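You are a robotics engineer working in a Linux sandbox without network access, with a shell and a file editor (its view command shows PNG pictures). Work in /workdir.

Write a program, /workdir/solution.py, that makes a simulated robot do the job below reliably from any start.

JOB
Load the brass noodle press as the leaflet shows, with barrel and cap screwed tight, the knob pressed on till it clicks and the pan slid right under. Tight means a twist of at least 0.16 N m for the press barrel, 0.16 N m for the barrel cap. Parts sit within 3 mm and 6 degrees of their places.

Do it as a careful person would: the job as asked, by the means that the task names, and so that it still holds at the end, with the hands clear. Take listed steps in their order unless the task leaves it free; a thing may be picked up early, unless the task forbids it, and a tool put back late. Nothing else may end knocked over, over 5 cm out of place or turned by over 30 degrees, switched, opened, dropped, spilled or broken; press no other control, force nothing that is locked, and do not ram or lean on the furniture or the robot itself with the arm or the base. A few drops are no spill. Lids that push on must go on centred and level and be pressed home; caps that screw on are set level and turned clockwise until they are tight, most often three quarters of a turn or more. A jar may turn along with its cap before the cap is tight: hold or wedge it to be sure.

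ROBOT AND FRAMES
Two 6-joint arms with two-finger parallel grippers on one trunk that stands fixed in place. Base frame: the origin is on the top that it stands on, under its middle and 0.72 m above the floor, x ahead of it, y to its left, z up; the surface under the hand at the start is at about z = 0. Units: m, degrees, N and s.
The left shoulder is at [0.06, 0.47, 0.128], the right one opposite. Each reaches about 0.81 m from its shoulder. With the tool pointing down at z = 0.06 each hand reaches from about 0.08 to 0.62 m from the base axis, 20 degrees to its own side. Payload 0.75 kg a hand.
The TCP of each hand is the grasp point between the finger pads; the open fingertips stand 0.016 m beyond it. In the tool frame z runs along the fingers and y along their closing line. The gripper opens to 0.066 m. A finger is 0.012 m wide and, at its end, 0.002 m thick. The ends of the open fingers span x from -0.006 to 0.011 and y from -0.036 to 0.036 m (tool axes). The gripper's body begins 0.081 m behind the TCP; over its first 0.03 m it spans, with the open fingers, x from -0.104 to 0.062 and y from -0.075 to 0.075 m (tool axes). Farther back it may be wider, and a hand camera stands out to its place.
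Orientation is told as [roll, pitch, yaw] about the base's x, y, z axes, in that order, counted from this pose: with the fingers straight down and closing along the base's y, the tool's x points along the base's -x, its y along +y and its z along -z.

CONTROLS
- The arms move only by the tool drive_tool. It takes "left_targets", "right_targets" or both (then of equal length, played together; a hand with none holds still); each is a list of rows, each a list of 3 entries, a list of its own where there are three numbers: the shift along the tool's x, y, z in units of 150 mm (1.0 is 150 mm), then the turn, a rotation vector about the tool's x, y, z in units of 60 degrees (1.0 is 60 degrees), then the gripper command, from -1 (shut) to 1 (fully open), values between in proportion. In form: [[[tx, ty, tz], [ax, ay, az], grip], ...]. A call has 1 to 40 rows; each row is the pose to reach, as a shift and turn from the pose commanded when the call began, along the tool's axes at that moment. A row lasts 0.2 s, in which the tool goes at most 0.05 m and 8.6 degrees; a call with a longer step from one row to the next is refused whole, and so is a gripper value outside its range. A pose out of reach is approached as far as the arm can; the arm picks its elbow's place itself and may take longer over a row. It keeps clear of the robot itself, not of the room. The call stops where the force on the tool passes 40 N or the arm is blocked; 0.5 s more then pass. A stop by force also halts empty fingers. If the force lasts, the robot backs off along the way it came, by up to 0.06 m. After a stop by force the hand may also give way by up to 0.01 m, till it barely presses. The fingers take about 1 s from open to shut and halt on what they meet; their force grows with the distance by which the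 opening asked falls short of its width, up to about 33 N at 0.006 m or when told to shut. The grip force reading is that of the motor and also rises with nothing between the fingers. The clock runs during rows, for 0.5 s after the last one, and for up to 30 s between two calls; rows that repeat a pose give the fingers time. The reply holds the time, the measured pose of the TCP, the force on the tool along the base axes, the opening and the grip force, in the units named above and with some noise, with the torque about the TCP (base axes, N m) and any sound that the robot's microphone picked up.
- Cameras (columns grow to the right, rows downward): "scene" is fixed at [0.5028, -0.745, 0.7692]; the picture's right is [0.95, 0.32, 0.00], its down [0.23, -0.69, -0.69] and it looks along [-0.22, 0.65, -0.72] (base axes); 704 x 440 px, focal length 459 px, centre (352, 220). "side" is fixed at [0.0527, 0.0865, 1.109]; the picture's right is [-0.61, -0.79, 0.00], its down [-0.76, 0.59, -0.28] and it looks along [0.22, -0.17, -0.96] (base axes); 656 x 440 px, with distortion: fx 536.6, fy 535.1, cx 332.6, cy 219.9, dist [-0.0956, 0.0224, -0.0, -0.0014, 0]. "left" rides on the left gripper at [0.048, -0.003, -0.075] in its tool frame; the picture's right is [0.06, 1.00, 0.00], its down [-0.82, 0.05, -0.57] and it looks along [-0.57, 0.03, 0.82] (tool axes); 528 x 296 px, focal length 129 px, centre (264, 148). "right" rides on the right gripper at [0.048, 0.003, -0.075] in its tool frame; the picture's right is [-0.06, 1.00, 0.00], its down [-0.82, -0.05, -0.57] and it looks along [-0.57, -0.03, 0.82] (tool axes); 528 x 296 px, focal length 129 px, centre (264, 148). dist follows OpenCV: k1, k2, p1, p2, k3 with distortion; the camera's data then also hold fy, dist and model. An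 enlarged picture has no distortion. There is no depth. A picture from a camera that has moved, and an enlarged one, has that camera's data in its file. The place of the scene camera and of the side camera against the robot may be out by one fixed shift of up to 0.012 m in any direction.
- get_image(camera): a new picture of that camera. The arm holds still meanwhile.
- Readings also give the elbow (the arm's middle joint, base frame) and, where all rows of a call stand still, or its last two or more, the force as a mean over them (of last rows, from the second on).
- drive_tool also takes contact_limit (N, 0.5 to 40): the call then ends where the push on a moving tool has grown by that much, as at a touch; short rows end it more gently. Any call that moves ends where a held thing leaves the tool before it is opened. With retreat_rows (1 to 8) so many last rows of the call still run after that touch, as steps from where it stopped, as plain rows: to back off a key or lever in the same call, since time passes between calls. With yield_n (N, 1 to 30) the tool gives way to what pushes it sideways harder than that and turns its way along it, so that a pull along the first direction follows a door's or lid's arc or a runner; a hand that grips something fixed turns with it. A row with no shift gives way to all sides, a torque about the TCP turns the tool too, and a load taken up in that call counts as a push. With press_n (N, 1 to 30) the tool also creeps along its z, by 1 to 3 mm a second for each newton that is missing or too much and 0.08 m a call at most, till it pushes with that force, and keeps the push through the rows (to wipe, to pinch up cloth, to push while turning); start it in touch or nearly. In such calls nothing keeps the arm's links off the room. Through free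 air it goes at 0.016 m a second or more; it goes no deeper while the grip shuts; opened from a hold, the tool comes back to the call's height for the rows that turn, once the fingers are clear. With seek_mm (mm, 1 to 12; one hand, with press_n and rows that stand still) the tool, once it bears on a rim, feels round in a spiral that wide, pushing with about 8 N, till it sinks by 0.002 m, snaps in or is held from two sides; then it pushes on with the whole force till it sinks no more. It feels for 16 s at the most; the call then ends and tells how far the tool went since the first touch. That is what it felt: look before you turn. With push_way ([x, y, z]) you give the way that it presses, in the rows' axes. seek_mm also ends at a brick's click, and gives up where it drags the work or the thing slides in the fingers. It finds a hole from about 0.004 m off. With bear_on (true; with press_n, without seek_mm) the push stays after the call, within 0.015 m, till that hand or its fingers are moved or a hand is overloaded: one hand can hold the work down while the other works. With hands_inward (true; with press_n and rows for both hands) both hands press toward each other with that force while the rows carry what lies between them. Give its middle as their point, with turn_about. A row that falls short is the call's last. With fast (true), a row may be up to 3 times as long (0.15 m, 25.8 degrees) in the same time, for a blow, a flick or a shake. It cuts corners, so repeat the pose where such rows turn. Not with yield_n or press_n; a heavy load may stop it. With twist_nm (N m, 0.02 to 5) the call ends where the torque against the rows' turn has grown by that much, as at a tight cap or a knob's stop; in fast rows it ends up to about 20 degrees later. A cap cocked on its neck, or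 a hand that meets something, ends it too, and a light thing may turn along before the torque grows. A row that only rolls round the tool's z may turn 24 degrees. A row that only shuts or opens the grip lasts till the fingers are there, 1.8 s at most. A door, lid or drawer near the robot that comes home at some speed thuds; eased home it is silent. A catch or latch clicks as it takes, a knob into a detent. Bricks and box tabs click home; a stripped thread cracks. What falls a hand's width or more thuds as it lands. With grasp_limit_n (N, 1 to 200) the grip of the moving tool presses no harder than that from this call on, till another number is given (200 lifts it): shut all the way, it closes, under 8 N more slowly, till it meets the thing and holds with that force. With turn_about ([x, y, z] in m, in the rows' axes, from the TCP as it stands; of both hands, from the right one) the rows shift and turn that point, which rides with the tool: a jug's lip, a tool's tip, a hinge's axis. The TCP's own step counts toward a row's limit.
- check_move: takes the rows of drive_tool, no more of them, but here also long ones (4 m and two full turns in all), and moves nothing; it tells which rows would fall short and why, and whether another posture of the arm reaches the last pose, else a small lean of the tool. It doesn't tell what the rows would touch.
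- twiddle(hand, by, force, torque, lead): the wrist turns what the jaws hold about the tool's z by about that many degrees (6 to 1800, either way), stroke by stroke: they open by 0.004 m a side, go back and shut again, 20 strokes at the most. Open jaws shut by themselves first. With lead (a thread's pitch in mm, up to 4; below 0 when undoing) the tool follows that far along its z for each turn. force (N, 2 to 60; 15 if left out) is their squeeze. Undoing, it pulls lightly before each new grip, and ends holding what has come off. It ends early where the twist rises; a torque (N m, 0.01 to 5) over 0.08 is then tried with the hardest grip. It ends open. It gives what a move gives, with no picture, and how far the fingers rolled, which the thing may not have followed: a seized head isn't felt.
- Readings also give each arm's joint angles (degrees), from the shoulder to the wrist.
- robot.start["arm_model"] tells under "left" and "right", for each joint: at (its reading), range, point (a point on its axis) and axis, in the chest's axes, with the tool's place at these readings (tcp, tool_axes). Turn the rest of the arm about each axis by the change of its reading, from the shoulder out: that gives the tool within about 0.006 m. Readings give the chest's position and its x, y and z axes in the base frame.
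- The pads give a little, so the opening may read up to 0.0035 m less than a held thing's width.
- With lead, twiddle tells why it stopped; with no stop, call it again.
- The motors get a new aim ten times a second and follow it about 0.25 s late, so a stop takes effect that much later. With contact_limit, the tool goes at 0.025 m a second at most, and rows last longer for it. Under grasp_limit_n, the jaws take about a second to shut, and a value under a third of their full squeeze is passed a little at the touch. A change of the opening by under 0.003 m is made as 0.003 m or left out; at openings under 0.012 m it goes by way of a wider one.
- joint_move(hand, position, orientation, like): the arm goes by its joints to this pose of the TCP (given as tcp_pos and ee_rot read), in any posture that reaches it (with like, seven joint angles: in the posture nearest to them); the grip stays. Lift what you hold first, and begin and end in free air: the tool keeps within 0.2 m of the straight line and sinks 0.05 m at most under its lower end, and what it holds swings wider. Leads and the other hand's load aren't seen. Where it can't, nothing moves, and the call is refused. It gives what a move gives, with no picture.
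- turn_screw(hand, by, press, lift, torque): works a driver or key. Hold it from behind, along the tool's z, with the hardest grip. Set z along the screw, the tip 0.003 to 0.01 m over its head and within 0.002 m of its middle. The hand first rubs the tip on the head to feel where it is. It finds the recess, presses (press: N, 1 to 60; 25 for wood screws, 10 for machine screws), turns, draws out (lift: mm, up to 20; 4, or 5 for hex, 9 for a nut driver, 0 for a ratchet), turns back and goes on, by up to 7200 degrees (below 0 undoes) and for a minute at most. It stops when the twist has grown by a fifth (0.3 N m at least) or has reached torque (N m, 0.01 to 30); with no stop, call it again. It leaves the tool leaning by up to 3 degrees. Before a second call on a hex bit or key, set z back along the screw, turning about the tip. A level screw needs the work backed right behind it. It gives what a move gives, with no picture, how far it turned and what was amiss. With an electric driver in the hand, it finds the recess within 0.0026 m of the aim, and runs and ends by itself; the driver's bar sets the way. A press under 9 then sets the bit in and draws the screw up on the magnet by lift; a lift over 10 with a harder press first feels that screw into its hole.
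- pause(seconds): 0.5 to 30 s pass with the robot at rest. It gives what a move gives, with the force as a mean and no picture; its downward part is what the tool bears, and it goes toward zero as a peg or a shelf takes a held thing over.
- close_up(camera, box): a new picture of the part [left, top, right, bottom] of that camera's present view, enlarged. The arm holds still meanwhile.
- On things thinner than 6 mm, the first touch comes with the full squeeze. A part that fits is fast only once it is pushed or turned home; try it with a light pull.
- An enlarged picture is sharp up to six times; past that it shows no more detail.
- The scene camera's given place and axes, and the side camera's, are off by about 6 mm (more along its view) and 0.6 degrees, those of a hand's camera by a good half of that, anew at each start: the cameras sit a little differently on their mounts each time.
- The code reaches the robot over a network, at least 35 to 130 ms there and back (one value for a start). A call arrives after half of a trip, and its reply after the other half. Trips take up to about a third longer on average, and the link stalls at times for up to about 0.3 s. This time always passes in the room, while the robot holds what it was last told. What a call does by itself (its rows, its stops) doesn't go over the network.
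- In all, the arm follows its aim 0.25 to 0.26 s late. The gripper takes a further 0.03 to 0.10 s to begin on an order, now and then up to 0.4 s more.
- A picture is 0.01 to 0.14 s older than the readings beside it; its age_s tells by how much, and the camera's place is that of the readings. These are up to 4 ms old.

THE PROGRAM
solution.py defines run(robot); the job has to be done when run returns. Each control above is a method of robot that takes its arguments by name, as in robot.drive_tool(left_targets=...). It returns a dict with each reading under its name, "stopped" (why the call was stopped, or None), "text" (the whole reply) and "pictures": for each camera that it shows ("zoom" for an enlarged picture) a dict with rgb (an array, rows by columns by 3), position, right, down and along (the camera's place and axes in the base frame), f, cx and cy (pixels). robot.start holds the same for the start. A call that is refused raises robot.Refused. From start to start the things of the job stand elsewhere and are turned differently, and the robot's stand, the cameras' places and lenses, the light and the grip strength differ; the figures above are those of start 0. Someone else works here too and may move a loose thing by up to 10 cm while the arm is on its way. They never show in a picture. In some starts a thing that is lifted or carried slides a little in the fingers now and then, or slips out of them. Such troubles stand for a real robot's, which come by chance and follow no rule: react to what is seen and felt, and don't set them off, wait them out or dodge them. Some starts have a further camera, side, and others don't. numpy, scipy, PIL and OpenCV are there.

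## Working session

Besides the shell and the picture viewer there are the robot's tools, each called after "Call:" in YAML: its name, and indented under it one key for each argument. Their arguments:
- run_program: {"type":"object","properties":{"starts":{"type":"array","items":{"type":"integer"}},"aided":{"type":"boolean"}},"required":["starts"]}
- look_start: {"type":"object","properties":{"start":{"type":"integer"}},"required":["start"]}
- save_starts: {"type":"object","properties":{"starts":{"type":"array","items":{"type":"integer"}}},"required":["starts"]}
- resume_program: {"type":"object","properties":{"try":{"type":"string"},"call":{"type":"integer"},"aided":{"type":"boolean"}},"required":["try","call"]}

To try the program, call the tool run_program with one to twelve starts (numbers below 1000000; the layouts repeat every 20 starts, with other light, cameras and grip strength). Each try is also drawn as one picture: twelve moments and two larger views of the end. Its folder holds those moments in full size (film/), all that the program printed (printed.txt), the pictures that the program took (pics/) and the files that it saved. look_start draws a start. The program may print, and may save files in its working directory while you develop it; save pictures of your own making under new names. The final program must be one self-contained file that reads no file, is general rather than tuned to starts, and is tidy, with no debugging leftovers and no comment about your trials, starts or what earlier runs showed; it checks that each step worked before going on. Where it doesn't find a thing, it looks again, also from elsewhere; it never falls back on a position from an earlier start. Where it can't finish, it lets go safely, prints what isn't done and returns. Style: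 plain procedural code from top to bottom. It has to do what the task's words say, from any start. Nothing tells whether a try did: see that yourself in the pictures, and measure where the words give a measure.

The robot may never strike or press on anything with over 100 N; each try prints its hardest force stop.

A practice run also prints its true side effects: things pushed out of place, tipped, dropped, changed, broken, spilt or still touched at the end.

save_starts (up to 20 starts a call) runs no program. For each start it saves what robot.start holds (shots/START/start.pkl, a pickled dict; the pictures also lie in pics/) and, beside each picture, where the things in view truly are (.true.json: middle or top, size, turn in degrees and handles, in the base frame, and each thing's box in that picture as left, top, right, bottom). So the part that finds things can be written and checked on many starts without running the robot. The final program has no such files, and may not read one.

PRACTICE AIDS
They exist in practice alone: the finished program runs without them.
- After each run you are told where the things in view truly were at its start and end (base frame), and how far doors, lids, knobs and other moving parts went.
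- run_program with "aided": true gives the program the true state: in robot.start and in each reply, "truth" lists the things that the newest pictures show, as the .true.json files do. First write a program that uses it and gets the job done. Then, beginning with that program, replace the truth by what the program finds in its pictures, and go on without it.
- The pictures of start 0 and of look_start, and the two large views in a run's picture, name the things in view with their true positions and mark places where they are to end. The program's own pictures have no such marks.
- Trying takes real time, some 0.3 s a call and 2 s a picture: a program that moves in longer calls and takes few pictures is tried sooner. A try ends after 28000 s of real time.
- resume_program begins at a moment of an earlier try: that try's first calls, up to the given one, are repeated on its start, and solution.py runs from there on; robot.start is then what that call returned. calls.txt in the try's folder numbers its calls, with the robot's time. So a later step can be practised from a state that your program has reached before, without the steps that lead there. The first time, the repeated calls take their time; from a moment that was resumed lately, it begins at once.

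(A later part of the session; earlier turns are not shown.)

```bash
cd /workdir; head -1 runs/061_start121/log.txt; sed -n '/===== pan/,$p' runs/061_start121/log.txt | grep -v " fit work\|RESYNC\|  AT " | sed -E 's/ +/ /g' | cut -c1-210 | head -120
```

```text
[0 0s] SIDE had True uses True
[694 766s] ===== pan cpu 105
[695 771s] PLAN pan right 13 -45.0 None 0.3s
[697 774s] fit pan 0.54 n137 moved [-0.83 -2.15 -0.69] [-0.08 0.25 0.24] sd [0.17 0.31 0.56 0.36 0.36 0.24]
[697 774s] fit pan 0.62 n137 moved [-0.11 -0.42 -0.97] [-0.32 0.16 -0.06] sd [0.17 0.31 0.52 0.35 0.36 0.25]
[699 776s] fit pan 0.62 n89 moved [-0.93 0.53 -1.2 ] [-0.08 0.16 -0.62] sd [0.14 0.31 0.31 0.4 0.38 0.32]
[699 776s] fit pan 0.60 n89 moved [-0.06 0.15 -0.28] [-0.07 0.18 0.1 ] sd [0.15 0.32 0.32 0.4 0.37 0.33]
[703 780s] creep [ 0.15 -0.39 16.16] -> [ 0.63 0.11 -0.47] rot [0.01 0.2 0.68] in 4 elbow 128
[704 780s] fit pan 0.66 n112 moved [0. 0.61 0.04] [-0.07 0.11 0.18] sd [0.11 0.3 0.21 0.38 0.33 0.29]
[710 785s] creep [ 0.78 -0.53 25.9 ] -> [ 0.6 0.11 -0.89] rot [0.32 0.17 0.25] in 6 elbow 131
[711 785s] fit pan 0.67 n52 moved [ 0.41 -0.86 1.22] [0.02 0.07 0.4 ] sd [0.31 0.36 0.32 0.39 0.39 0.41]
[714 788s] creep [0.62 0.97 5.88] -> [0.4 0.5 0.1] rot [ 0.09 0.29 -0.21] in 3 elbow 131
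[715 790s] GRASP pan right opening 13.3 est [ 148.94 -323.88 19.77] truth ([0.332, -0.373, 0.02], 0, 180.0) tilt 15
[721 800s] AIM pan views 3 est [-139.88 -48.06 67.72] 2.6 true [-138. -48. 69.] 1 rod 
[729 806s] AIM pan views 3 est [-142.66 -47.16 50.44] 0.8 true [-141. -47. 52.] 2 rod 
[733 807s] AIM pan views 3 est [-142.24 -47.03 43.12] 0.5 true [-140. -48. 44.] 1 rod 
[750 824s] released ([0.093, -0.053, 0.034], 0, -89.0)
[753 828s] fit pan 0.56 n132 moved [ 1.18 0.38 -1.57] [ 0.04 -0.27 -2.15] sd [0.17 0.09 0.24 0.31 0.36 0.19]
[753 828s] fit pan 0.71 n129 moved [ 0.74 -0.75 -2.32] [ 0.21 -0.48 -2.22] sd [0.18 0.1 0.25 0.33 0.36 0.2 ]
[759 834s] creep [-3.05 -3.71 20.91] -> [-0.53 -0.92 0.08] rot [ 1.27 -0.08 4.36] in 6 elbow 98
[760 834s] fit pan 0.71 n122 moved [-0.26 0.25 -0.27] [ 0.54 -0.34 0.49] sd [0.19 0.1 0.22 0.34 0.33 0.23]
[765 838s] <drive_tool> right hand out of reach, approached as far as the arm can: row 1 (row 1: the arm would meet the robot's body; short by 0.004 m and 0.0 degrees) keys=[]
[766 839s] <drive_tool> right hand out of reach, approached as far as the arm can: row 1 (row 1: the arm would meet the robot's body; short by 0.009 m and 1.0 degrees) keys=[]
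[767 840s] <drive_tool> right hand out of reach, approached as far as the arm can: row 1 (row 1: the arm would meet the robot's body; short by 0.009 m and 1.0 degrees) keys=[]
[768 841s] <drive_tool> right hand out of reach, approached as far as the arm can: row 1 (row 1: the arm would meet the robot's body; short by 0.009 m and 1.0 degrees) keys=[]
[769 842s] <drive_tool> right hand out of reach, approached as far as the arm can: row 1 (row 1: the arm would meet the robot's body; short by 0.009 m and 1.0 degrees) keys=[]
[770 842s] <drive_tool> right hand out of reach, approached as far as the arm can: row 1 (row 1: the arm would meet the robot's body; short by 0.008 m and 1.0 degrees) keys=[]
[771 843s] <drive_tool> right hand out of reach, approached as far as the arm can: row 1 (row 1: the arm would meet the robot's body; short by 0.008 m and 0.0 degrees) keys=[]
[776 848s] <drive_tool> right hand out of reach, approached as far as the arm can: row 1 (row 1: the arm would meet the robot's body; short by 0.007 m and 0.0 degrees) keys=[]
[779 850s] <drive_tool> right hand out of reach, approached as far as the arm can: row 1 (row 1: the arm would meet the robot's body; short by 0.008 m and 1.0 degrees) keys=[]
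[780 851s] <drive_tool> right hand out of reach, approached as far as the arm can: row 1 (row 1: the arm would meet the robot's body; short by 0.007 m and 1.0 degrees) keys=[]
[781 852s] <drive_tool> right hand out of reach, approached as far as the arm can: row 1 (row 1: the arm would meet the robot's body; short by 0.008 m and 1.0 degrees) keys=[]
[782 853s] <drive_tool> right hand out of reach, approached as far as the arm can: row 1 (row 1: the arm would meet the robot's body; short by 0.008 m and 1.0 degrees) keys=[]
[783 854s] <drive_tool> right hand out of reach, approached as far as the arm can: row 1 (row 1: the arm would meet the robot's body; short by 0.007 m and 1.0 degrees) keys=[]
[784 854s] <drive_tool> right hand out of reach, approached as far as the arm can: row 1 (row 1: the arm would meet the robot's body; short by 0.007 m and 1.0 degrees) keys=[]
[784 854s] creep [-0.1 -0.34 22.9 ] -> [ 0.07 -1.28 1.97] rot [0.42 0.21 3.92] in 24 elbow 100
[785 854s] fit pan 0.83 n107 moved [-0.05 -0.07 0.15] [ 0.01 -0.19 0.23] sd [0.26 0.14 0.23 0.37 0.37 0.33]
[786 855s] <drive_tool> right hand out of reach, approached as far as the arm can: row 1 (row 1: the arm would meet the robot's body; short by 0.008 m and 1.0 degrees) keys=[]
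[787 856s] <drive_tool> right hand out of reach, approached as far as the arm can: row 1 (row 1: the arm would meet the robot's body; short by 0.008 m and 1.0 degrees) keys=[]
[788 857s] <drive_tool> right hand out of reach, approached as far as the arm can: row 1 (row 1: the arm would meet the robot's body; short by 0.008 m and 1.0 degrees) keys=[]
[789 858s] <drive_tool> right hand out of reach, approached as far as the arm can: row 1 (row 1: the arm would meet the robot's body; short by 0.008 m and 1.0 degrees) keys=[]
[790 859s] <drive_tool> right hand out of reach, approached as far as the arm can: row 1 (row 1: the arm would meet the robot's body; short by 0.008 m and 1.0 degrees) keys=[]
[791 860s] <drive_tool> right hand out of reach, approached as far as the arm can: row 1 (row 1: the arm would meet the robot's body; short by 0.009 m and 1.0 degrees) keys=[]
[792 861s] <drive_tool> right hand out of reach, approached as far as the arm can: row 1 (row 1: the arm would meet the robot's body; short by 0.008 m and 1.0 degrees) keys=[]
[792 861s] creep [ 0.21 -0.93 10.04] -> [ 0.31 -0.85 9.54] rot [0.3 0.4 3.69] in 7 elbow 100
[792 861s] PRINT Setback: the fingers do not get round the pan.
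[793 862s] push [0. 0. 0.] read [0.5, -1.3, 0.8] None z 62.2
[801 882s] fit pan 0.49 n211 moved [-0.74 -0.02 0.03] [-0.1 0.03 0.74] sd [0.13 0.16 0.22 0.14 0.14 0.17]
[801 882s] INSPECT pan True [-62.65 -1.35 14.03] 0.1 truth ([0.093, -0.053, 0.034], 0, -89.0)
[803 891s] fit pan 0.78 n129 moved [-0.66 0.55 -0.52] [ 0.41 0.09 -0.04] sd [0.17 0.08 0.22 0.31 0.35 0.19]
[808 895s] creep [ 3.24 -0.51 16.03] -> [ 0.05 -0.66 -0.22] rot [-0.38 0.55 -0.47] in 5 elbow 97
[809 895s] fit pan 0.77 n121 moved [-0.17 0.03 -0.35] [ 0.17 -0.02 0.27] sd [0.2 0.1 0.24 0.32 0.37 0.25]
[814 900s] <drive_tool> right hand out of reach, approached as far as the arm can: row 1 (row 1: the arm would meet the robot's body; short by 0.004 m and 0.0 degrees) keys=[]
[815 901s] <drive_tool> right hand out of reach, approached as far as the arm can: row 1 (row 1: the arm would meet the robot's body; short by 0.01 m and 1.0 degrees) keys=[]
[816 902s] <drive_tool> right hand out of reach, approached as far as the arm can: row 1 (row 1: the arm would meet the robot's body; short by 0.009 m and 1.0 degrees) keys=[]
[817 902s] <drive_tool> right hand out of reach, approached as far as the arm can: row 1 (row 1: the arm would meet the robot's body; short by 0.009 m and 1.0 degrees) keys=[]
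[818 903s] <drive_tool> right hand out of reach, approached as far as the arm can: row 1 (row 1: the arm would meet the robot's body; short by 0.008 m and 1.0 degrees) keys=[]
[819 904s] <drive_tool> right hand out of reach, approached as far as the arm can: row 1 (row 1: the arm would meet the robot's body; short by 0.009 m and 1.0 degrees) keys=[]
[820 905s] <drive_tool> right hand out of reach, approached as far as the arm can: row 1 (row 1: the arm would meet the robot's body; short by 0.008 m and 1.0 degrees) keys=[]
[821 906s] <drive_tool> right hand out of reach, approached as far as the arm can: row 1 (row 1: the arm would meet the robot's body; short by 0.008 m and 1.0 degrees) keys=[]
[822 907s] <drive_tool> right hand out of reach, approached as far as the arm can: row 1 (row 1: the arm would meet the robot's body; short by 0.008 m and 1.0 degrees) keys=[]
[823 908s] <drive_tool> right hand out of reach, approached as far as the arm can: row 1 (row 1: the arm would meet the robot's body; short by 0.007 m and 1.0 degrees) keys=[]
[824 908s] <drive_tool> right hand out of reach, approached as far as the arm can: row 1 (row 1: the arm would meet the robot's body; short by 0.007 m and 1.0 degrees) keys=[]
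[825 909s] <drive_tool> right hand out of reach, approached as far as the arm can: row 1 (row 1: the arm would meet the robot's body; short by 0.008 m and 1.0 degrees) keys=[]
[825 909s] creep [ 0.22 -0.3 22.25] -> [-0.28 -1.08 2.41] rot [-0.76 0.93 -0.48] in 16 elbow 99
[826 909s] fit pan 0.52 n108 moved [ 0.34 -0.5 -0.11] [-0.06 0.14 -0.14] sd [0.25 0.12 0.21 0.35 0.37 0.32]
[826 909s] fit pan 0.55 n108 moved [-0.09 -0.04 -0.05] [-0.05 0.09 -0.14] sd [0.25 0.12 0.21 0.34 0.37 0.32]
[827 910s] <drive_tool> right hand out of reach, approached as far as the arm can: row 1 (row 1: the arm would meet the robot's body; short by 0.008 m and 1.0 degrees) keys=[]
[828 911s] <drive_tool> right hand out of reach, approached as far as the arm can: row 1 (row 1: the arm would meet the robot's body; short by 0.008 m and 1.0 degrees) keys=[]
[829 912s] <drive_tool> right hand out of reach, approached as far as the arm can: row 1 (row 1: the arm would meet the robot's body; short by 0.008 m and 1.0 degrees) keys=[]
[830 913s] <drive_tool> right hand out of reach, approached as far as the arm can: row 1 (row 1: the arm would meet the robot's body; short by 0.008 m and 1.0 degrees) keys=[]
[831 914s] <drive_tool> right hand out of reach, approached as far as the arm can: row 1 (row 1: the arm would meet the robot's body; short by 0.007 m and 1.0 degrees) keys=[]
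[832 915s] <drive_tool> right hand out of reach, approached as far as the arm can: row 1 (row 1: the arm would meet the robot's body; short by 0.008 m and 1.0 degrees) keys=[]
[833 916s] <drive_tool> right hand out of reach, approached as far as the arm can: row 1 (row 1: the arm would meet the robot's body; short by 0.008 m and 1.0 degrees) keys=[]
[834 916s] <drive_tool> right hand out of reach, approached as far as the arm can: row 1 (row 1: the arm would meet the robot's body; short by 0.009 m and 1.0 degrees) keys=[]
[834 916s] creep [-0.69 -0.77 10.36] -> [-0.58 -0.75 8.66] rot [-0.6 0.79 -0.34] in 8 elbow 99
[834 916s] PRINT Setback: the fingers do not get round the pan.
[835 918s] push [0. 0. 0.] read [-0.3, 0.6, 0.3] None z 60.9
[843 937s] fit pan 0.46 n224 moved [ 0.55 -0.14 -0.36] [-0.12 0.01 0.26] sd [0.13 0.16 0.2 0.14 0.13 0.18]
[843 937s] INSPECT pan True [-62.59 -1.41 13.64] 0.1 truth ([0.093, -0.053, 0.034], 0, -89.0)
[845 946s] fit pan 0.83 n130 moved [-0.7 0.7 -0.22] [ 0.44 -0.06 -0.12] sd [0.16 0.09 0.23 0.31 0.34 0.2 ]
[850 950s] creep [ 0.21 0.29 18.1 ] -> [ 0.24 0.59 -0.45] rot [-0.35 0.01 0.36] in 5 elbow 97
[851 950s] fit pan 0.78 n124 moved [-0.1 -0.14 -0.1 ] [ 0.03 -0.17 0.39] sd [0.18 0.09 0.2 0.31 0.35 0.22]
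[856 955s] <drive_tool> right hand out of reach, approached as far as the arm can: row 1 (row 1: the arm would meet the robot's body; short by 0.003 m and 0.0 degrees) keys=[]
[857 956s] <drive_tool> right hand out of reach, approached as far as the arm can: row 1 (row 1: the arm would meet the robot's body; short by 0.009 m and 1.0 degrees) keys=[]
[858 957s] <drive_tool> right hand out of reach, approached as far as the arm can: row 1 (row 1: the arm would meet the robot's body; short by 0.009 m and 1.0 degrees) keys=[]
[859 958s] <drive_tool> right hand out of reach, approached as far as the arm can: row 1 (row 1: the arm would meet the robot's body; short by 0.009 m and 1.0 degrees) keys=[]
[860 958s] <drive_tool> right hand out of reach, approached as far as the arm can: row 1 (row 1: the arm would meet the robot's body; short by 0.009 m and 1.0 degrees) keys=[]
[861 959s] <drive_tool> right hand out of reach, approached as far as the arm can: row 1 (row 1: the arm would meet the robot's body; short by 0.008 m and 1.0 degrees) keys=[]
[862 960s] <drive_tool> right hand out of reach, approached as far as the arm can: row 1 (row 1: the arm would meet the robot's body; short by 0.009 m and 1.0 degrees) keys=[]
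[863 961s] <drive_tool> right hand out of reach, approached as far as the arm can: row 1 (row 1: the arm would meet the robot's body; short by 0.008 m and 1.0 degrees) keys=[]
[864 962s] <drive_tool> right hand out of reach, approached as far as the arm can: row 1 (row 1: the arm would meet the robot's body; short by 0.009 m and 1.0 degrees) keys=[]
[865 963s] <drive_tool> right hand out of reach, approached as far as the arm can: row 1 (row 1: the arm would meet the robot's body; short by 0.008 m and 1.0 degrees) keys=[]
[866 964s] <drive_tool> right hand out of reach, approached as far as the arm can: row 1 (row 1: the arm would meet the robot's body; short by 0.009 m and 1.0 degrees) keys=[]
[866 964s] creep [ 0.41 1.19 21.94] -> [-0.02 -1.06 2.6 ] rot [-0.9 0.53 -0.07] in 15 elbow 99
[867 964s] fit pan 0.49 n106 moved [ 0.4 -0.55 -0.13] [-0.02 0.2 -0.37] sd [0.26 0.14 0.23 0.35 0.38 0.35]
[867 964s] fit pan 0.55 n106 moved [-0.14 -0.32 0.06] [ 0.04 0.08 -0.66] sd [0.26 0.13 0.23 0.36 0.38 0.34]
[868 965s] <drive_tool> right hand out of reach, approached as far as the arm can: row 1 (row 1: the arm would meet the robot's body; short by 0.008 m and 1.0 degrees) keys=[]
[869 966s] <drive_tool> right hand out of reach, approached as far as the arm can: row 1 (row 1: the arm would meet the robot's body; short by 0.008 m and 1.0 degrees) keys=[]
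[870 966s] <drive_tool> right hand out of reach, approached as far as the arm can: row 1 (row 1: the arm would meet the robot's body; short by 0.008 m and 1.0 degrees) keys=[]
[871 967s] <drive_tool> right hand out of reach, approached as far as the arm can: row 1 (row 1: the arm would meet the robot's body; short by 0.009 m and 1.0 degrees) keys=[]
[872 968s] <drive_tool> right hand out of reach, approached as far as the arm can: row 1 (row 1: the arm would meet the robot's body; short by 0.008 m and 1.0 degrees) keys=[]
[873 969s] <drive_tool> right hand out of reach, approached as far as the arm can: row 1 (row 1: the arm would meet the robot's body; short by 0.009 m and 1.0 degrees) keys=[]
[873 969s] creep [-0.51 -0.94 10.49] -> [-0.41 -1.15 9.99] rot [-0.99 0.33 0.3 ] in 6 elbow 99
[873 969s] PRINT Setback: the fingers do not get round the pan.
[874 970s] push [0. 0. 0.] read [0.2, 0.9, 0.8] None z 62.1
[882 990s] fit pan 0.41 n211 moved [-0.01 -0.07 -0.44] [-0.05 -0.07 -0.36] sd [0.16 0.17 0.22 0.14 0.14 0.17]
[882 990s] INSPECT pan True [-63.01 -1.48 13.56] 0.1 truth ([0.093, -0.053, 0.034], 0, -89.0)
[884 999s] fit pan 0.68 n128 moved [-0.82 0.26 -1.35] [ 0.35 0.12 -0.06] sd [0.16 0.09 0.24 0.33 0.34 0.2 ]
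[889 1004s] creep [ 1.71 -0.15 17.02] -> [0.5 0.44 0.18] rot [-0.54 0.11 -0.33] in 5 elbow 97
[890 1004s] fit pan 0.67 n132 moved [ 0.14 -0.08 0. ] [ 0.09 0.13 -0.14] sd [0.18 0.08 0.19 0.3 0.34 0.22]
[894 1007s] <drive_tool> right hand out of reach, approached as far as the arm can: row 1 (row 1: the arm would meet the robot's body; short by 0.004 m and 0.0 degrees) keys=[]
[895 1008s] <drive_tool> right hand out of reach, approached as far as the arm can: row 1 (row 1: the arm would meet the robot's body; short by 0.009 m and 1.0 degrees) keys=[]
[896 1009s] <drive_tool> right hand out of reach, approached as far as the arm can: row 1 (row 1: the arm would meet the robot's body; short by 0.009 m and 1.0 degrees) keys=[]
[897 1010s] <drive_tool> right hand out of reach, approached as far as the arm can: row 1 (row 1: the arm would meet the robot's body; short by 0.009 m and 1.0 degrees) keys=[]
[898 1011s] <drive_tool> right hand out of reach, approached as far as the arm can: row 1 (row 1: the arm would meet the robot's body; short by 0.009 m and 1.0 degrees) keys=[]
[899 1012s] <drive_tool> right hand out of reach, approached as far as the arm can: row 1 (row 1: the arm would meet the robot's body; short by 0.009 m and 1.0 degrees) keys=[]
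[900 1012s] <drive_tool> right hand out of reach, approached as far as the arm can: row 1 (row 1: the arm would meet the robot's body; short by 0.009 m and 1.0 degrees) keys=[]
[901 1013s] <drive_tool> right hand out of reach, approached as far as the arm can: row 1 (row 1: the arm would meet the robot's body; short by 0.009 m and 1.0 degrees) keys=[]
[902 1014s] <drive_tool> right hand out of reach, approached as far as the arm can: row 1 (row 1: the arm would meet the robot's body; short by 0.009 m and 1.0 degrees) keys=[]
[903 1015s] <drive_tool> right hand out of reach, approached as far as the arm can: row 1 (row 1: the arm would meet the robot's body; short by 0.009 m and 1.0 degrees) keys=[]
```

View /workdir/runs/061_start121/film.png

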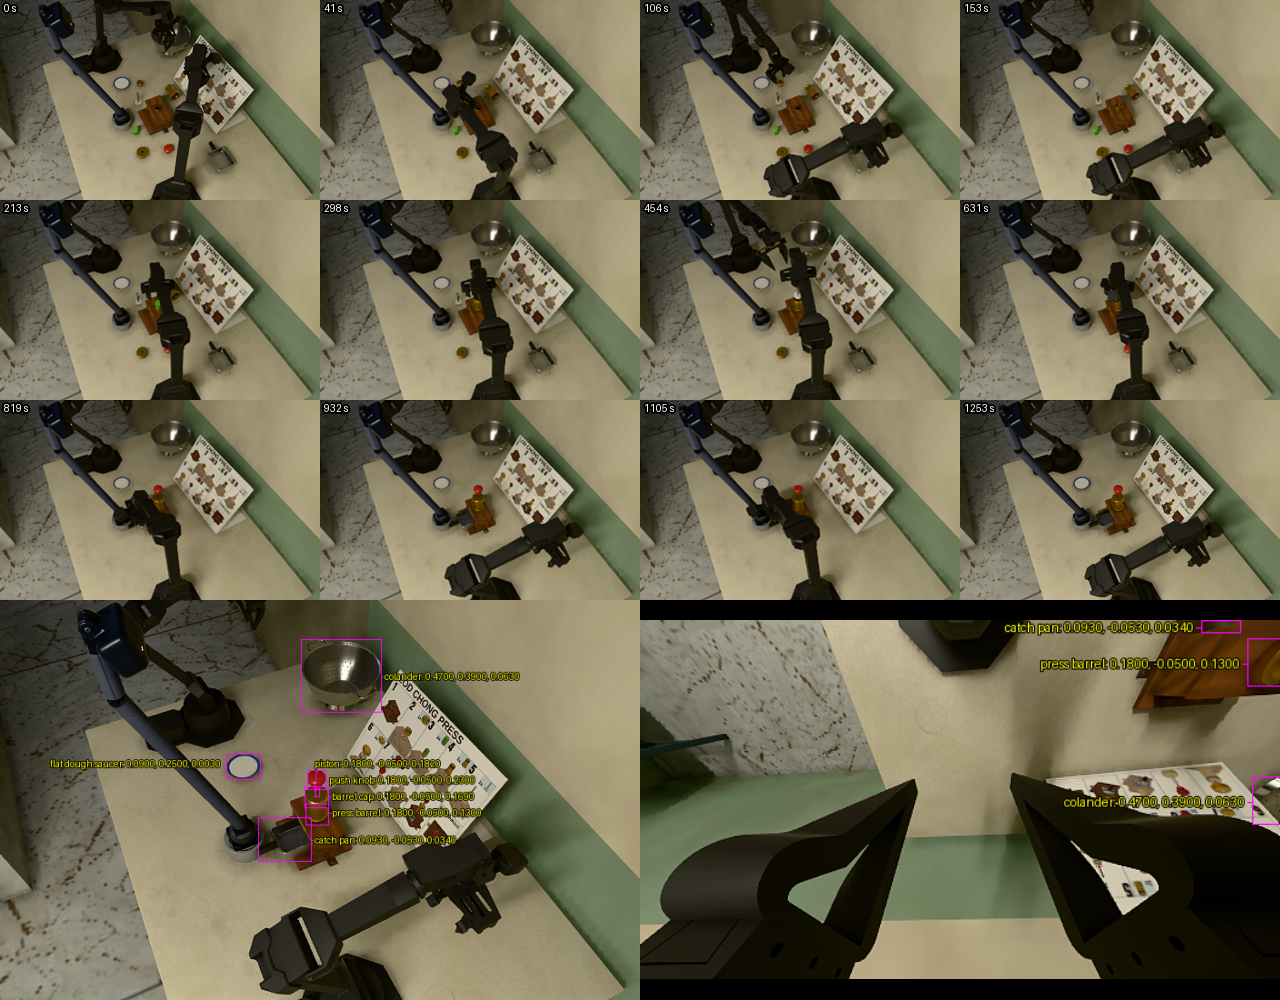

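```bash
cd /workdir && cat src/5_room.py; sed -n '/===== pan/,$p' runs/061_start121/log.txt | grep "RESYNC\|PRINT\|creep" | sed -E 's/ +/ /g' | cut -c1-130 | awk '/creep \[|PRINT/{print last; print} {last=$0}' | uniq | head -70
```

```text
# ---------------------------------------------------------------- keeping clear

def rod(radius, low, high):
    return (-radius, radius, -radius, radius, low, high, radius)


# Hulls are boxes (x from, to, y from, to, z from, to) with upright edges rounded by a radius.
HULLS = {
    "stand": [(-42, 42, -70, 70, 74, 90, 0), (-85, 62, -78, 78, 0, 14, 0), (-40, 40, 46, 64, 0, 90, 0),
              (-40, 40, -64, -46, 0, 90, 0), (-15, 15, -105, 105, 0, 9, 0), rod(23.5, 90, 97)],
    "die cup": [rod(19, 0, 17)],
    "dough": [rod(15, 0, 45)],
    "barrel": [rod(28, 0, 14.4), rod(23, 0, 80)],
    "piston": [rod(19, 0, 11), rod(5, 0, 88)],
    "cap": [rod(28, 0, 16.4)],
    "knob": [rod(14, 0, 15), rod(21, 15, 31)],
    "pan": [(-50, 50, -43, 43, 0, 40, 9), (-99, -50, -6, 6, 18, 38, 0)],
    "leaflet": [(0, 120, -210, 210, 0, 306, 0)],
    "saucer": [rod(43, 0, 6)],
    "colander": [rod(85, 0, 45), rod(105, 0, 80), rod(122, 80, 125), rod(150, 115, 127)],
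    "pole": [rod(18, 0, 900)],
    "pole foot": [rod(50, 0, 43), (-36, 36, -36, 36, 0, 58, 4), rod(32, 0, 98)],
    "arm base": [rod(105, 0, 25), rod(70, 0, 170)],
    "forearm": [rod(45, -60, 340)],
    "hand": [(-9, 16, -40, 40, -25, 16, 0), (-20, 29, -48, 48, -81, -25, 0), (-31, 64, -76, 76, -120, -68, 20),
             (-115, 0, -28, 28, -155, -92, 0), rod(42, -240, -110)],
}
POLE = shift(0, 0, 0.09) @ turn(Y, -16 * DEG)


def hand_balls(opening):
    """Balls (x, y, z, radius) that fill the gripper, in the tool frame."""
    balls = [(x, y, -90, 19) for x in (-12, 12) for y in range(-57, 58, 19)]
    balls += [(50, 0, -79, 14), (34, 0, -94, 12), (-38, 0, -128, 20), (-60, 0, -128, 20)]
    balls += [(x, y, z, 16) for x, z in [(-76, -136), (-87, -124), (-98, -112)] for y in (-11, 11)]
    balls += [(0, 0, z, 42) for z in (-130, -165, -200)]
    for z in np.linspace(14.3, -70, 13):
        low, high, thick = (np.interp(z, FINGER[:, 0], column) for column in FINGER.T[1:])
        balls += [(x, side * (opening / MM / 2 + y), z, 1) for x in np.linspace(low + 1, high - 1, 3)
                  for y in (1, thick - 1) for side in (1, -1)]
    return np.array(balls) * MM


def skin(name, spacing):
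    """Points spread over a thing's edges."""
    edges = SHAPES[name]["edges"]
    points = (edges[:, 0] + np.linspace(0, 1, 25)[:, None, None] * (edges[:, 1] - edges[:, 0])).reshape(-1, 3)
    return points[np.unique(np.round(points / spacing), axis=0, return_index=True)[1]]


def distance_to(points, name, pose):
    """The distance of points from a thing's hull, below 0 inside it."""
    local, nearest = apply(inv(pose), points) / MM, np.inf
    for *spans, radius in HULLS[name]:
        low, high = np.reshape(spans, (3, 2)).T
        beyond = abs(local - (low + high) / 2) - (high - low) / 2 + [radius, radius, 0]
        across = norm(np.maximum(beyond[..., :2], 0)) + np.minimum(beyond[..., :2].max(-1), 0) - radius
        both = np.stack([across, beyond[..., Z]], -1)
        nearest = np.minimum(nearest, norm(np.maximum(both, 0)) + np.minimum(both.max(-1), 0))
    return nearest * MM


def least_gap(points, things):
    return min(distance_to(points, *thing).min() for thing in things)


def obstacles(world, skip=()):
    fixed = [("pole", POLE), ("pole foot", np.eye(4))]
    fixed += [("arm base", shift(*arm["shoulder"][:2], 0)) for arm in world["arms"].values()]
    return fixed + [(name, pose) for name, pose in world["things"].items() if name not in skip]


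def other_arm(world, arm):
    return next(other for other in world["arms"].values() if other is not arm)


def clearance(world, arm, joints, balls, skip=()):
    """For each set of true joint angles, the least gap between arm and room."""
    forearm, tool = links(arm, np.atleast_2d(joints))
    points = np.concatenate([apply(tool, balls[:, :3]), apply(forearm, np.outer([0.1, 0.17, 0.24], [0, 0, 1]))], 1)
    radii = np.r_[balls[:, 3], [0.04] * 3]
    gaps = points[..., Z] + 0.006 * (radii < 0.002)
    other = other_arm(world, arm)
    for name, pose in [*obstacles(world, skip), *zip(("forearm", "hand"), links(other, true_joints(other)))]:
        near = norm(points - pose[:3, 3]).min(1) < norm(np.abs(HULLS[name]).max(0)[:6].reshape(3, 2).max(1)) * MM + 0.1
        gaps[near] = np.minimum(gaps[near], distance_to(points[near], name, pose))
    return np.minimum((gaps - radii).min(1), 0.05)


def arm_balls(arm):
    """The balls of the hand, and points on what it holds as balls of no size."""
    points = apply(arm["held"][1], skin(arm["held"][0], 0.012)) if arm["held"] else np.zeros((0, 3))
    return np.concatenate([hand_balls(arm["opening"]), np.pad(points, [(0, 0), (0, 1)])])


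def find_route(world, arm, ends, wide):
    """The shortest free route between two sets of true joint angles, over a cloud of waypoints; or None.

    Away from the ends it keeps a gap as wide as given to everything.
    """
    balls, random = arm_balls(arm), np.random.default_rng(int(wide / MM))
    gaps, spots = clearance(world, arm, ends, balls), tool_at(arm, ends)[:, :3, 3]

    def free(joints):
        away = norm(tool_at(arm, joints)[:, None, :3, 3] - spots)
        return clearance(world, arm, joints, balls) > np.minimum((gaps - 0.002 + 4 * wide * away).min(1), wide)

    def passable(first, last):
        path = np.array(steps_between(arm, first, last, 0.012))
        return all(free(path[k::4]).all() for k in (2, 0, 1, 3) if k < len(path))

    @lru_cache(None)
    def linked(i, j):
        return i == j or passable(points[i], points[j])

    if passable(*ends):
        return ends[1:]
    shares = np.clip(random.uniform(-0.7, 1.7, (240, 1)) + np.eye(6)[5] * random.normal(0, 0.4, (240, 1)), 0, 1)
    sideways = 0.6 + 2 * norm(spots[1] - spots[0])
    offsets = random.normal((0, 0, 0.9), (sideways, sideways, 0.6), (240, 3)) * random.uniform(0.02, 0.16, (240, 1))
    points = joints_for(arm, shift(*offsets.T) @ tool_at(arm, ends[0] + shares * (ends[1] - ends[0])))
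    points = np.concatenate([ends, points[(slack(arm, points) > 0) & free(points)]])
    lengths = norm((points[:, None] - points) * [1, 1, 1, 0.6, 0.6, 0.2]) + 0.05 * (1 - np.eye(len(points)))
    order = np.argsort(lengths[0, :, None] + lengths + lengths[1], axis=None)
    for i, j in zip(*np.unravel_index(order, lengths.shape)):
        if linked.cache_info().misses < 600 and linked(0, i) and linked(j, 1) and linked(i, j):
            return points[[k for k in dict.fromkeys((i, j, 1)) if k != 0]]
    return None


def travel(world, arm, goal):
    """Moves the tool to a pose through free air."""
    ends = np.array([true_joints(arm), joints_for(arm, goal)])
    if slack(arm, ends[1]) < -2 * DEG:
        raise Setback(f"the {arm['hand']} arm cannot reach the place")
    for wide in (0.025, 0.018, 0.013, 0.009):
        route = find_route(world, arm, ends, wide)
        if route is not None:
            return follow(arm, route, 0.045 if arm["held"] is None else 0.035)
    raise Setback(f"the {arm['hand']} arm has no free way")


def parking(arm):
    return hand_pose(0.24, 0.48 * SIDE[arm["hand"]], 0.3)


def is_parked(arm):
    return norm(true_tool(arm)[:3, 3] - parking(arm)[:3, 3]) < 0.05


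def park(world, arm):
    if not is_parked(arm):
        travel(world, arm, parking(arm))


def park_both(world):
    """Parks the hands, the one farther from the stand first."""
    stand = world["things"]["stand"][:2, 3]
    for arm in sorted(world["arms"].values(), key=lambda arm: -norm(true_tool(arm)[:2, 3] - stand)):
        park(world, arm)

[703 780s] creep [ 0.15 -0.39 16.16] -> [ 0.63 0.11 -0.47] rot [0.01 0.2 0.68] in 4 elbow 128
[710 785s] creep [ 0.78 -0.53 25.9 ] -> [ 0.6 0.11 -0.89] rot [0.32 0.17 0.25] in 6 elbow 131
[714 788s] creep [0.62 0.97 5.88] -> [0.4 0.5 0.1] rot [ 0.09 0.29 -0.21] in 3 elbow 131
[759 834s] creep [-3.05 -3.71 20.91] -> [-0.53 -0.92 0.08] rot [ 1.27 -0.08 4.36] in 6 elbow 98
[784 854s] RESYNC right [-0. 0.65 0.47 0. -0.55 0. ] [-0.3 -2.6 0.5] at [ 53.31 -55.11 62.82] ['take_handle', 'reach_round', 'cree
[784 854s] creep [-0.1 -0.34 22.9 ] -> [ 0.07 -1.28 1.97] rot [0.42 0.21 3.92] in 24 elbow 100
[792 861s] RESYNC right [-0. 0.73 0.54 0.04 -0.6 -0.01] [ 0.3 -1. -0.6] at [ 53.4 -55.01 62.33] ['take_handle', 'reach_round', 'cr
[792 861s] creep [ 0.21 -0.93 10.04] -> [ 0.31 -0.85 9.54] rot [0.3 0.4 3.69] in 7 elbow 100
[792 861s] PRINT Setback: the fingers do not get round the pan.
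[808 895s] creep [ 3.24 -0.51 16.03] -> [ 0.05 -0.66 -0.22] rot [-0.38 0.55 -0.47] in 5 elbow 97
[825 909s] RESYNC right [ 0.01 0.67 0.53 -0.07 -0.61 0.03] [-1.4 1.1 2.4] at [ 52.16 -55.3 62.71] ['take_handle', 'reach_round', '
[825 909s] creep [ 0.22 -0.3 22.25] -> [-0.28 -1.08 2.41] rot [-0.76 0.93 -0.48] in 16 elbow 99
[834 916s] RESYNC right [ 0. 0.69 0.51 -0.08 -0.52 0.03] [-0.2 1.3 1.7] at [ 52.27 -55.3 61.01] ['take_handle', 'reach_round', 'cr
[834 916s] creep [-0.69 -0.77 10.36] -> [-0.58 -0.75 8.66] rot [-0.6 0.79 -0.34] in 8 elbow 99
[834 916s] PRINT Setback: the fingers do not get round the pan.
[850 950s] creep [ 0.21 0.29 18.1 ] -> [ 0.24 0.59 -0.45] rot [-0.35 0.01 0.36] in 5 elbow 97
[866 964s] RESYNC right [-0. 0.71 0.49 -0. -0.56 -0. ] [ 0.2 -1.5 2.1] at [ 52.25 -55.74 62.67] ['take_handle', 'reach_round', 'cr
[866 964s] creep [ 0.41 1.19 21.94] -> [-0.02 -1.06 2.6 ] rot [-0.9 0.53 -0.07] in 15 elbow 99
[873 969s] RESYNC right [-0. 0.74 0.52 -0.07 -0.64 0.03] [-0.2 -1.4 0.8] at [ 52.34 -55.94 62.18] ['take_handle', 'reach_round', '
[873 969s] creep [-0.51 -0.94 10.49] -> [-0.41 -1.15 9.99] rot [-0.99 0.33 0.3 ] in 6 elbow 99
[873 969s] PRINT Setback: the fingers do not get round the pan.
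[889 1004s] creep [ 1.71 -0.15 17.02] -> [0.5 0.44 0.18] rot [-0.54 0.11 -0.33] in 5 elbow 97
[903 1015s] RESYNC right [-0. 0.82 0.6 -0.13 -0.72 0.05] [-0.3 1.5 2.6] at [ 51.37 -54.71 63.59] ['take_handle', 'reach_round', 'c
[903 1015s] creep [ 0.3 0.4 22.21] -> [-0.84 -0.64 4.16] rot [-0.55 0.56 -0.23] in 13 elbow 99
[910 1020s] RESYNC right [ 0.01 0.75 0.52 -0.26 -0.66 0.12] [0.1 0.6 1.3] at [ 51.76 -55.52 62.59] ['take_handle', 'reach_round', 
[910 1020s] creep [-1.5 -0.17 11.41] -> [-1.11 -0.99 10.41] rot [-0.58 0.45 -0.44] in 6 elbow 99
[910 1020s] PRINT Setback: the fingers do not get round the pan.
[925 1055s] creep [ 3.97 0.24 15.19] -> [ 0.35 -0.35 0.44] rot [-0.72 0.49 -0.36] in 4 elbow 97
[940 1067s] RESYNC right [-0. 0.75 0.56 0.01 -0.69 -0.02] [-0.3 -1.3 1.9] at [ 52.25 -55.41 62.7 ] ['take_handle', 'reach_round', 
[940 1067s] creep [ 0.24 0.13 22.61] -> [ 0.05 -1.08 3.16] rot [-1.05 0.67 -0.58] in 14 elbow 99
[948 1074s] RESYNC right [-0.03 0.76 0.49 -0.02 -0.86 -0.03] [ 0.4 -1.3 2. ] at [ 52.04 -55.8 61.91] ['take_handle', 'reach_round'
[948 1074s] creep [-0.06 -1.57 10.69] -> [-0.28 -1.98 9.89] rot [-1.11 0.71 1.2 ] in 7 elbow 99
[948 1074s] PRINT Setback: the fingers do not get round the pan.
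[964 1109s] creep [-1.46 -0.45 16.59] -> [-0. 0.11 -0.25] rot [-0.25 -0.26 0.02] in 5 elbow 97
[980 1122s] RESYNC right [-0. 0.69 0.47 0.14 -0.55 -0.06] [0.6 0.7 1.2] at [ 52.85 -55.06 61.76] ['take_handle', 'reach_round', 'c
[980 1122s] creep [ 0.21 0.29 22.1 ] -> [ 0.75 -1.09 2.35] rot [-0.99 -0.41 0.15] in 15 elbow 99
[988 1128s] RESYNC right [-0. 0.7 0.52 0.06 -0.9 -0.03] [ 0. -0.3 0.9] at [ 52.94 -55.56 61.16] ['take_handle', 'reach_round', 'cr
[988 1128s] creep [ 0.18 -1.38 9.8 ] -> [ 0.27 -1.9 9.2 ] rot [-1.15 -0.49 1.58] in 7 elbow 99
[988 1128s] PRINT Setback: the fingers do not get round the pan.
[1004 1164s] creep [ 1.62 -0.05 16.72] -> [0.6 0.58 0.07] rot [0.04 0.38 0.59] in 5 elbow 97
[1021 1177s] RESYNC right [-0.03 0.67 0.49 -0.04 -0.5 -0.01] [-0.2 -1.4 1.6] at [ 52.36 -54.43 62.38] ['take_handle', 'reach_round
[1021 1177s] creep [ 0.43 0.57 22.16] -> [-0.47 -0.88 2.32] rot [-0.61 0.99 0.57] in 16 elbow 99
[1029 1184s] RESYNC right [-0. 0.73 0.5 0.01 -0.57 -0.01] [ 0.1 -1. 1.5] at [ 52.76 -54.83 61.48] ['take_handle', 'reach_round', '
[1029 1184s] creep [-0.35 -0.58 10.41] -> [ 0.05 -1. 9.52] rot [-0.85 1.01 0.37] in 7 elbow 99
[1029 1184s] PRINT Setback: the fingers do not get round the pan.
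[1044 1218s] creep [ 1.09 -1.15 16.11] -> [-0.26 -0.32 -0.64] rot [-0.29 0.34 -0.46] in 4 elbow 97
[1059 1230s] RESYNC right [-0. 0.74 0.52 -0.01 -0.52 0. ] [ 0.2 -1. 1.6] at [ 52.26 -54.63 63.18] ['take_handle', 'reach_round', '
[1059 1230s] creep [ 0.14 0. 21.89] -> [-0.12 -0.42 2.95] rot [-0.72 0.54 -0.8 ] in 14 elbow 99
[1067 1236s] RESYNC right [ 0. 0.71 0.53 -0.16 -0.57 0.07] [-0.1 0.1 1.2] at [ 52.26 -54.83 62.19] ['take_handle', 'reach_round', 
[1067 1236s] creep [-0.89 -0.51 10.42] -> [-0.89 -0.72 9.42] rot [-0.95 0.55 0.57] in 7 elbow 99
[1067 1236s] PRINT Setback: the fingers do not get round the pan.
[1067 1236s] PRINT Stopping: the pan could not be fitted. Not fitted: pan
```

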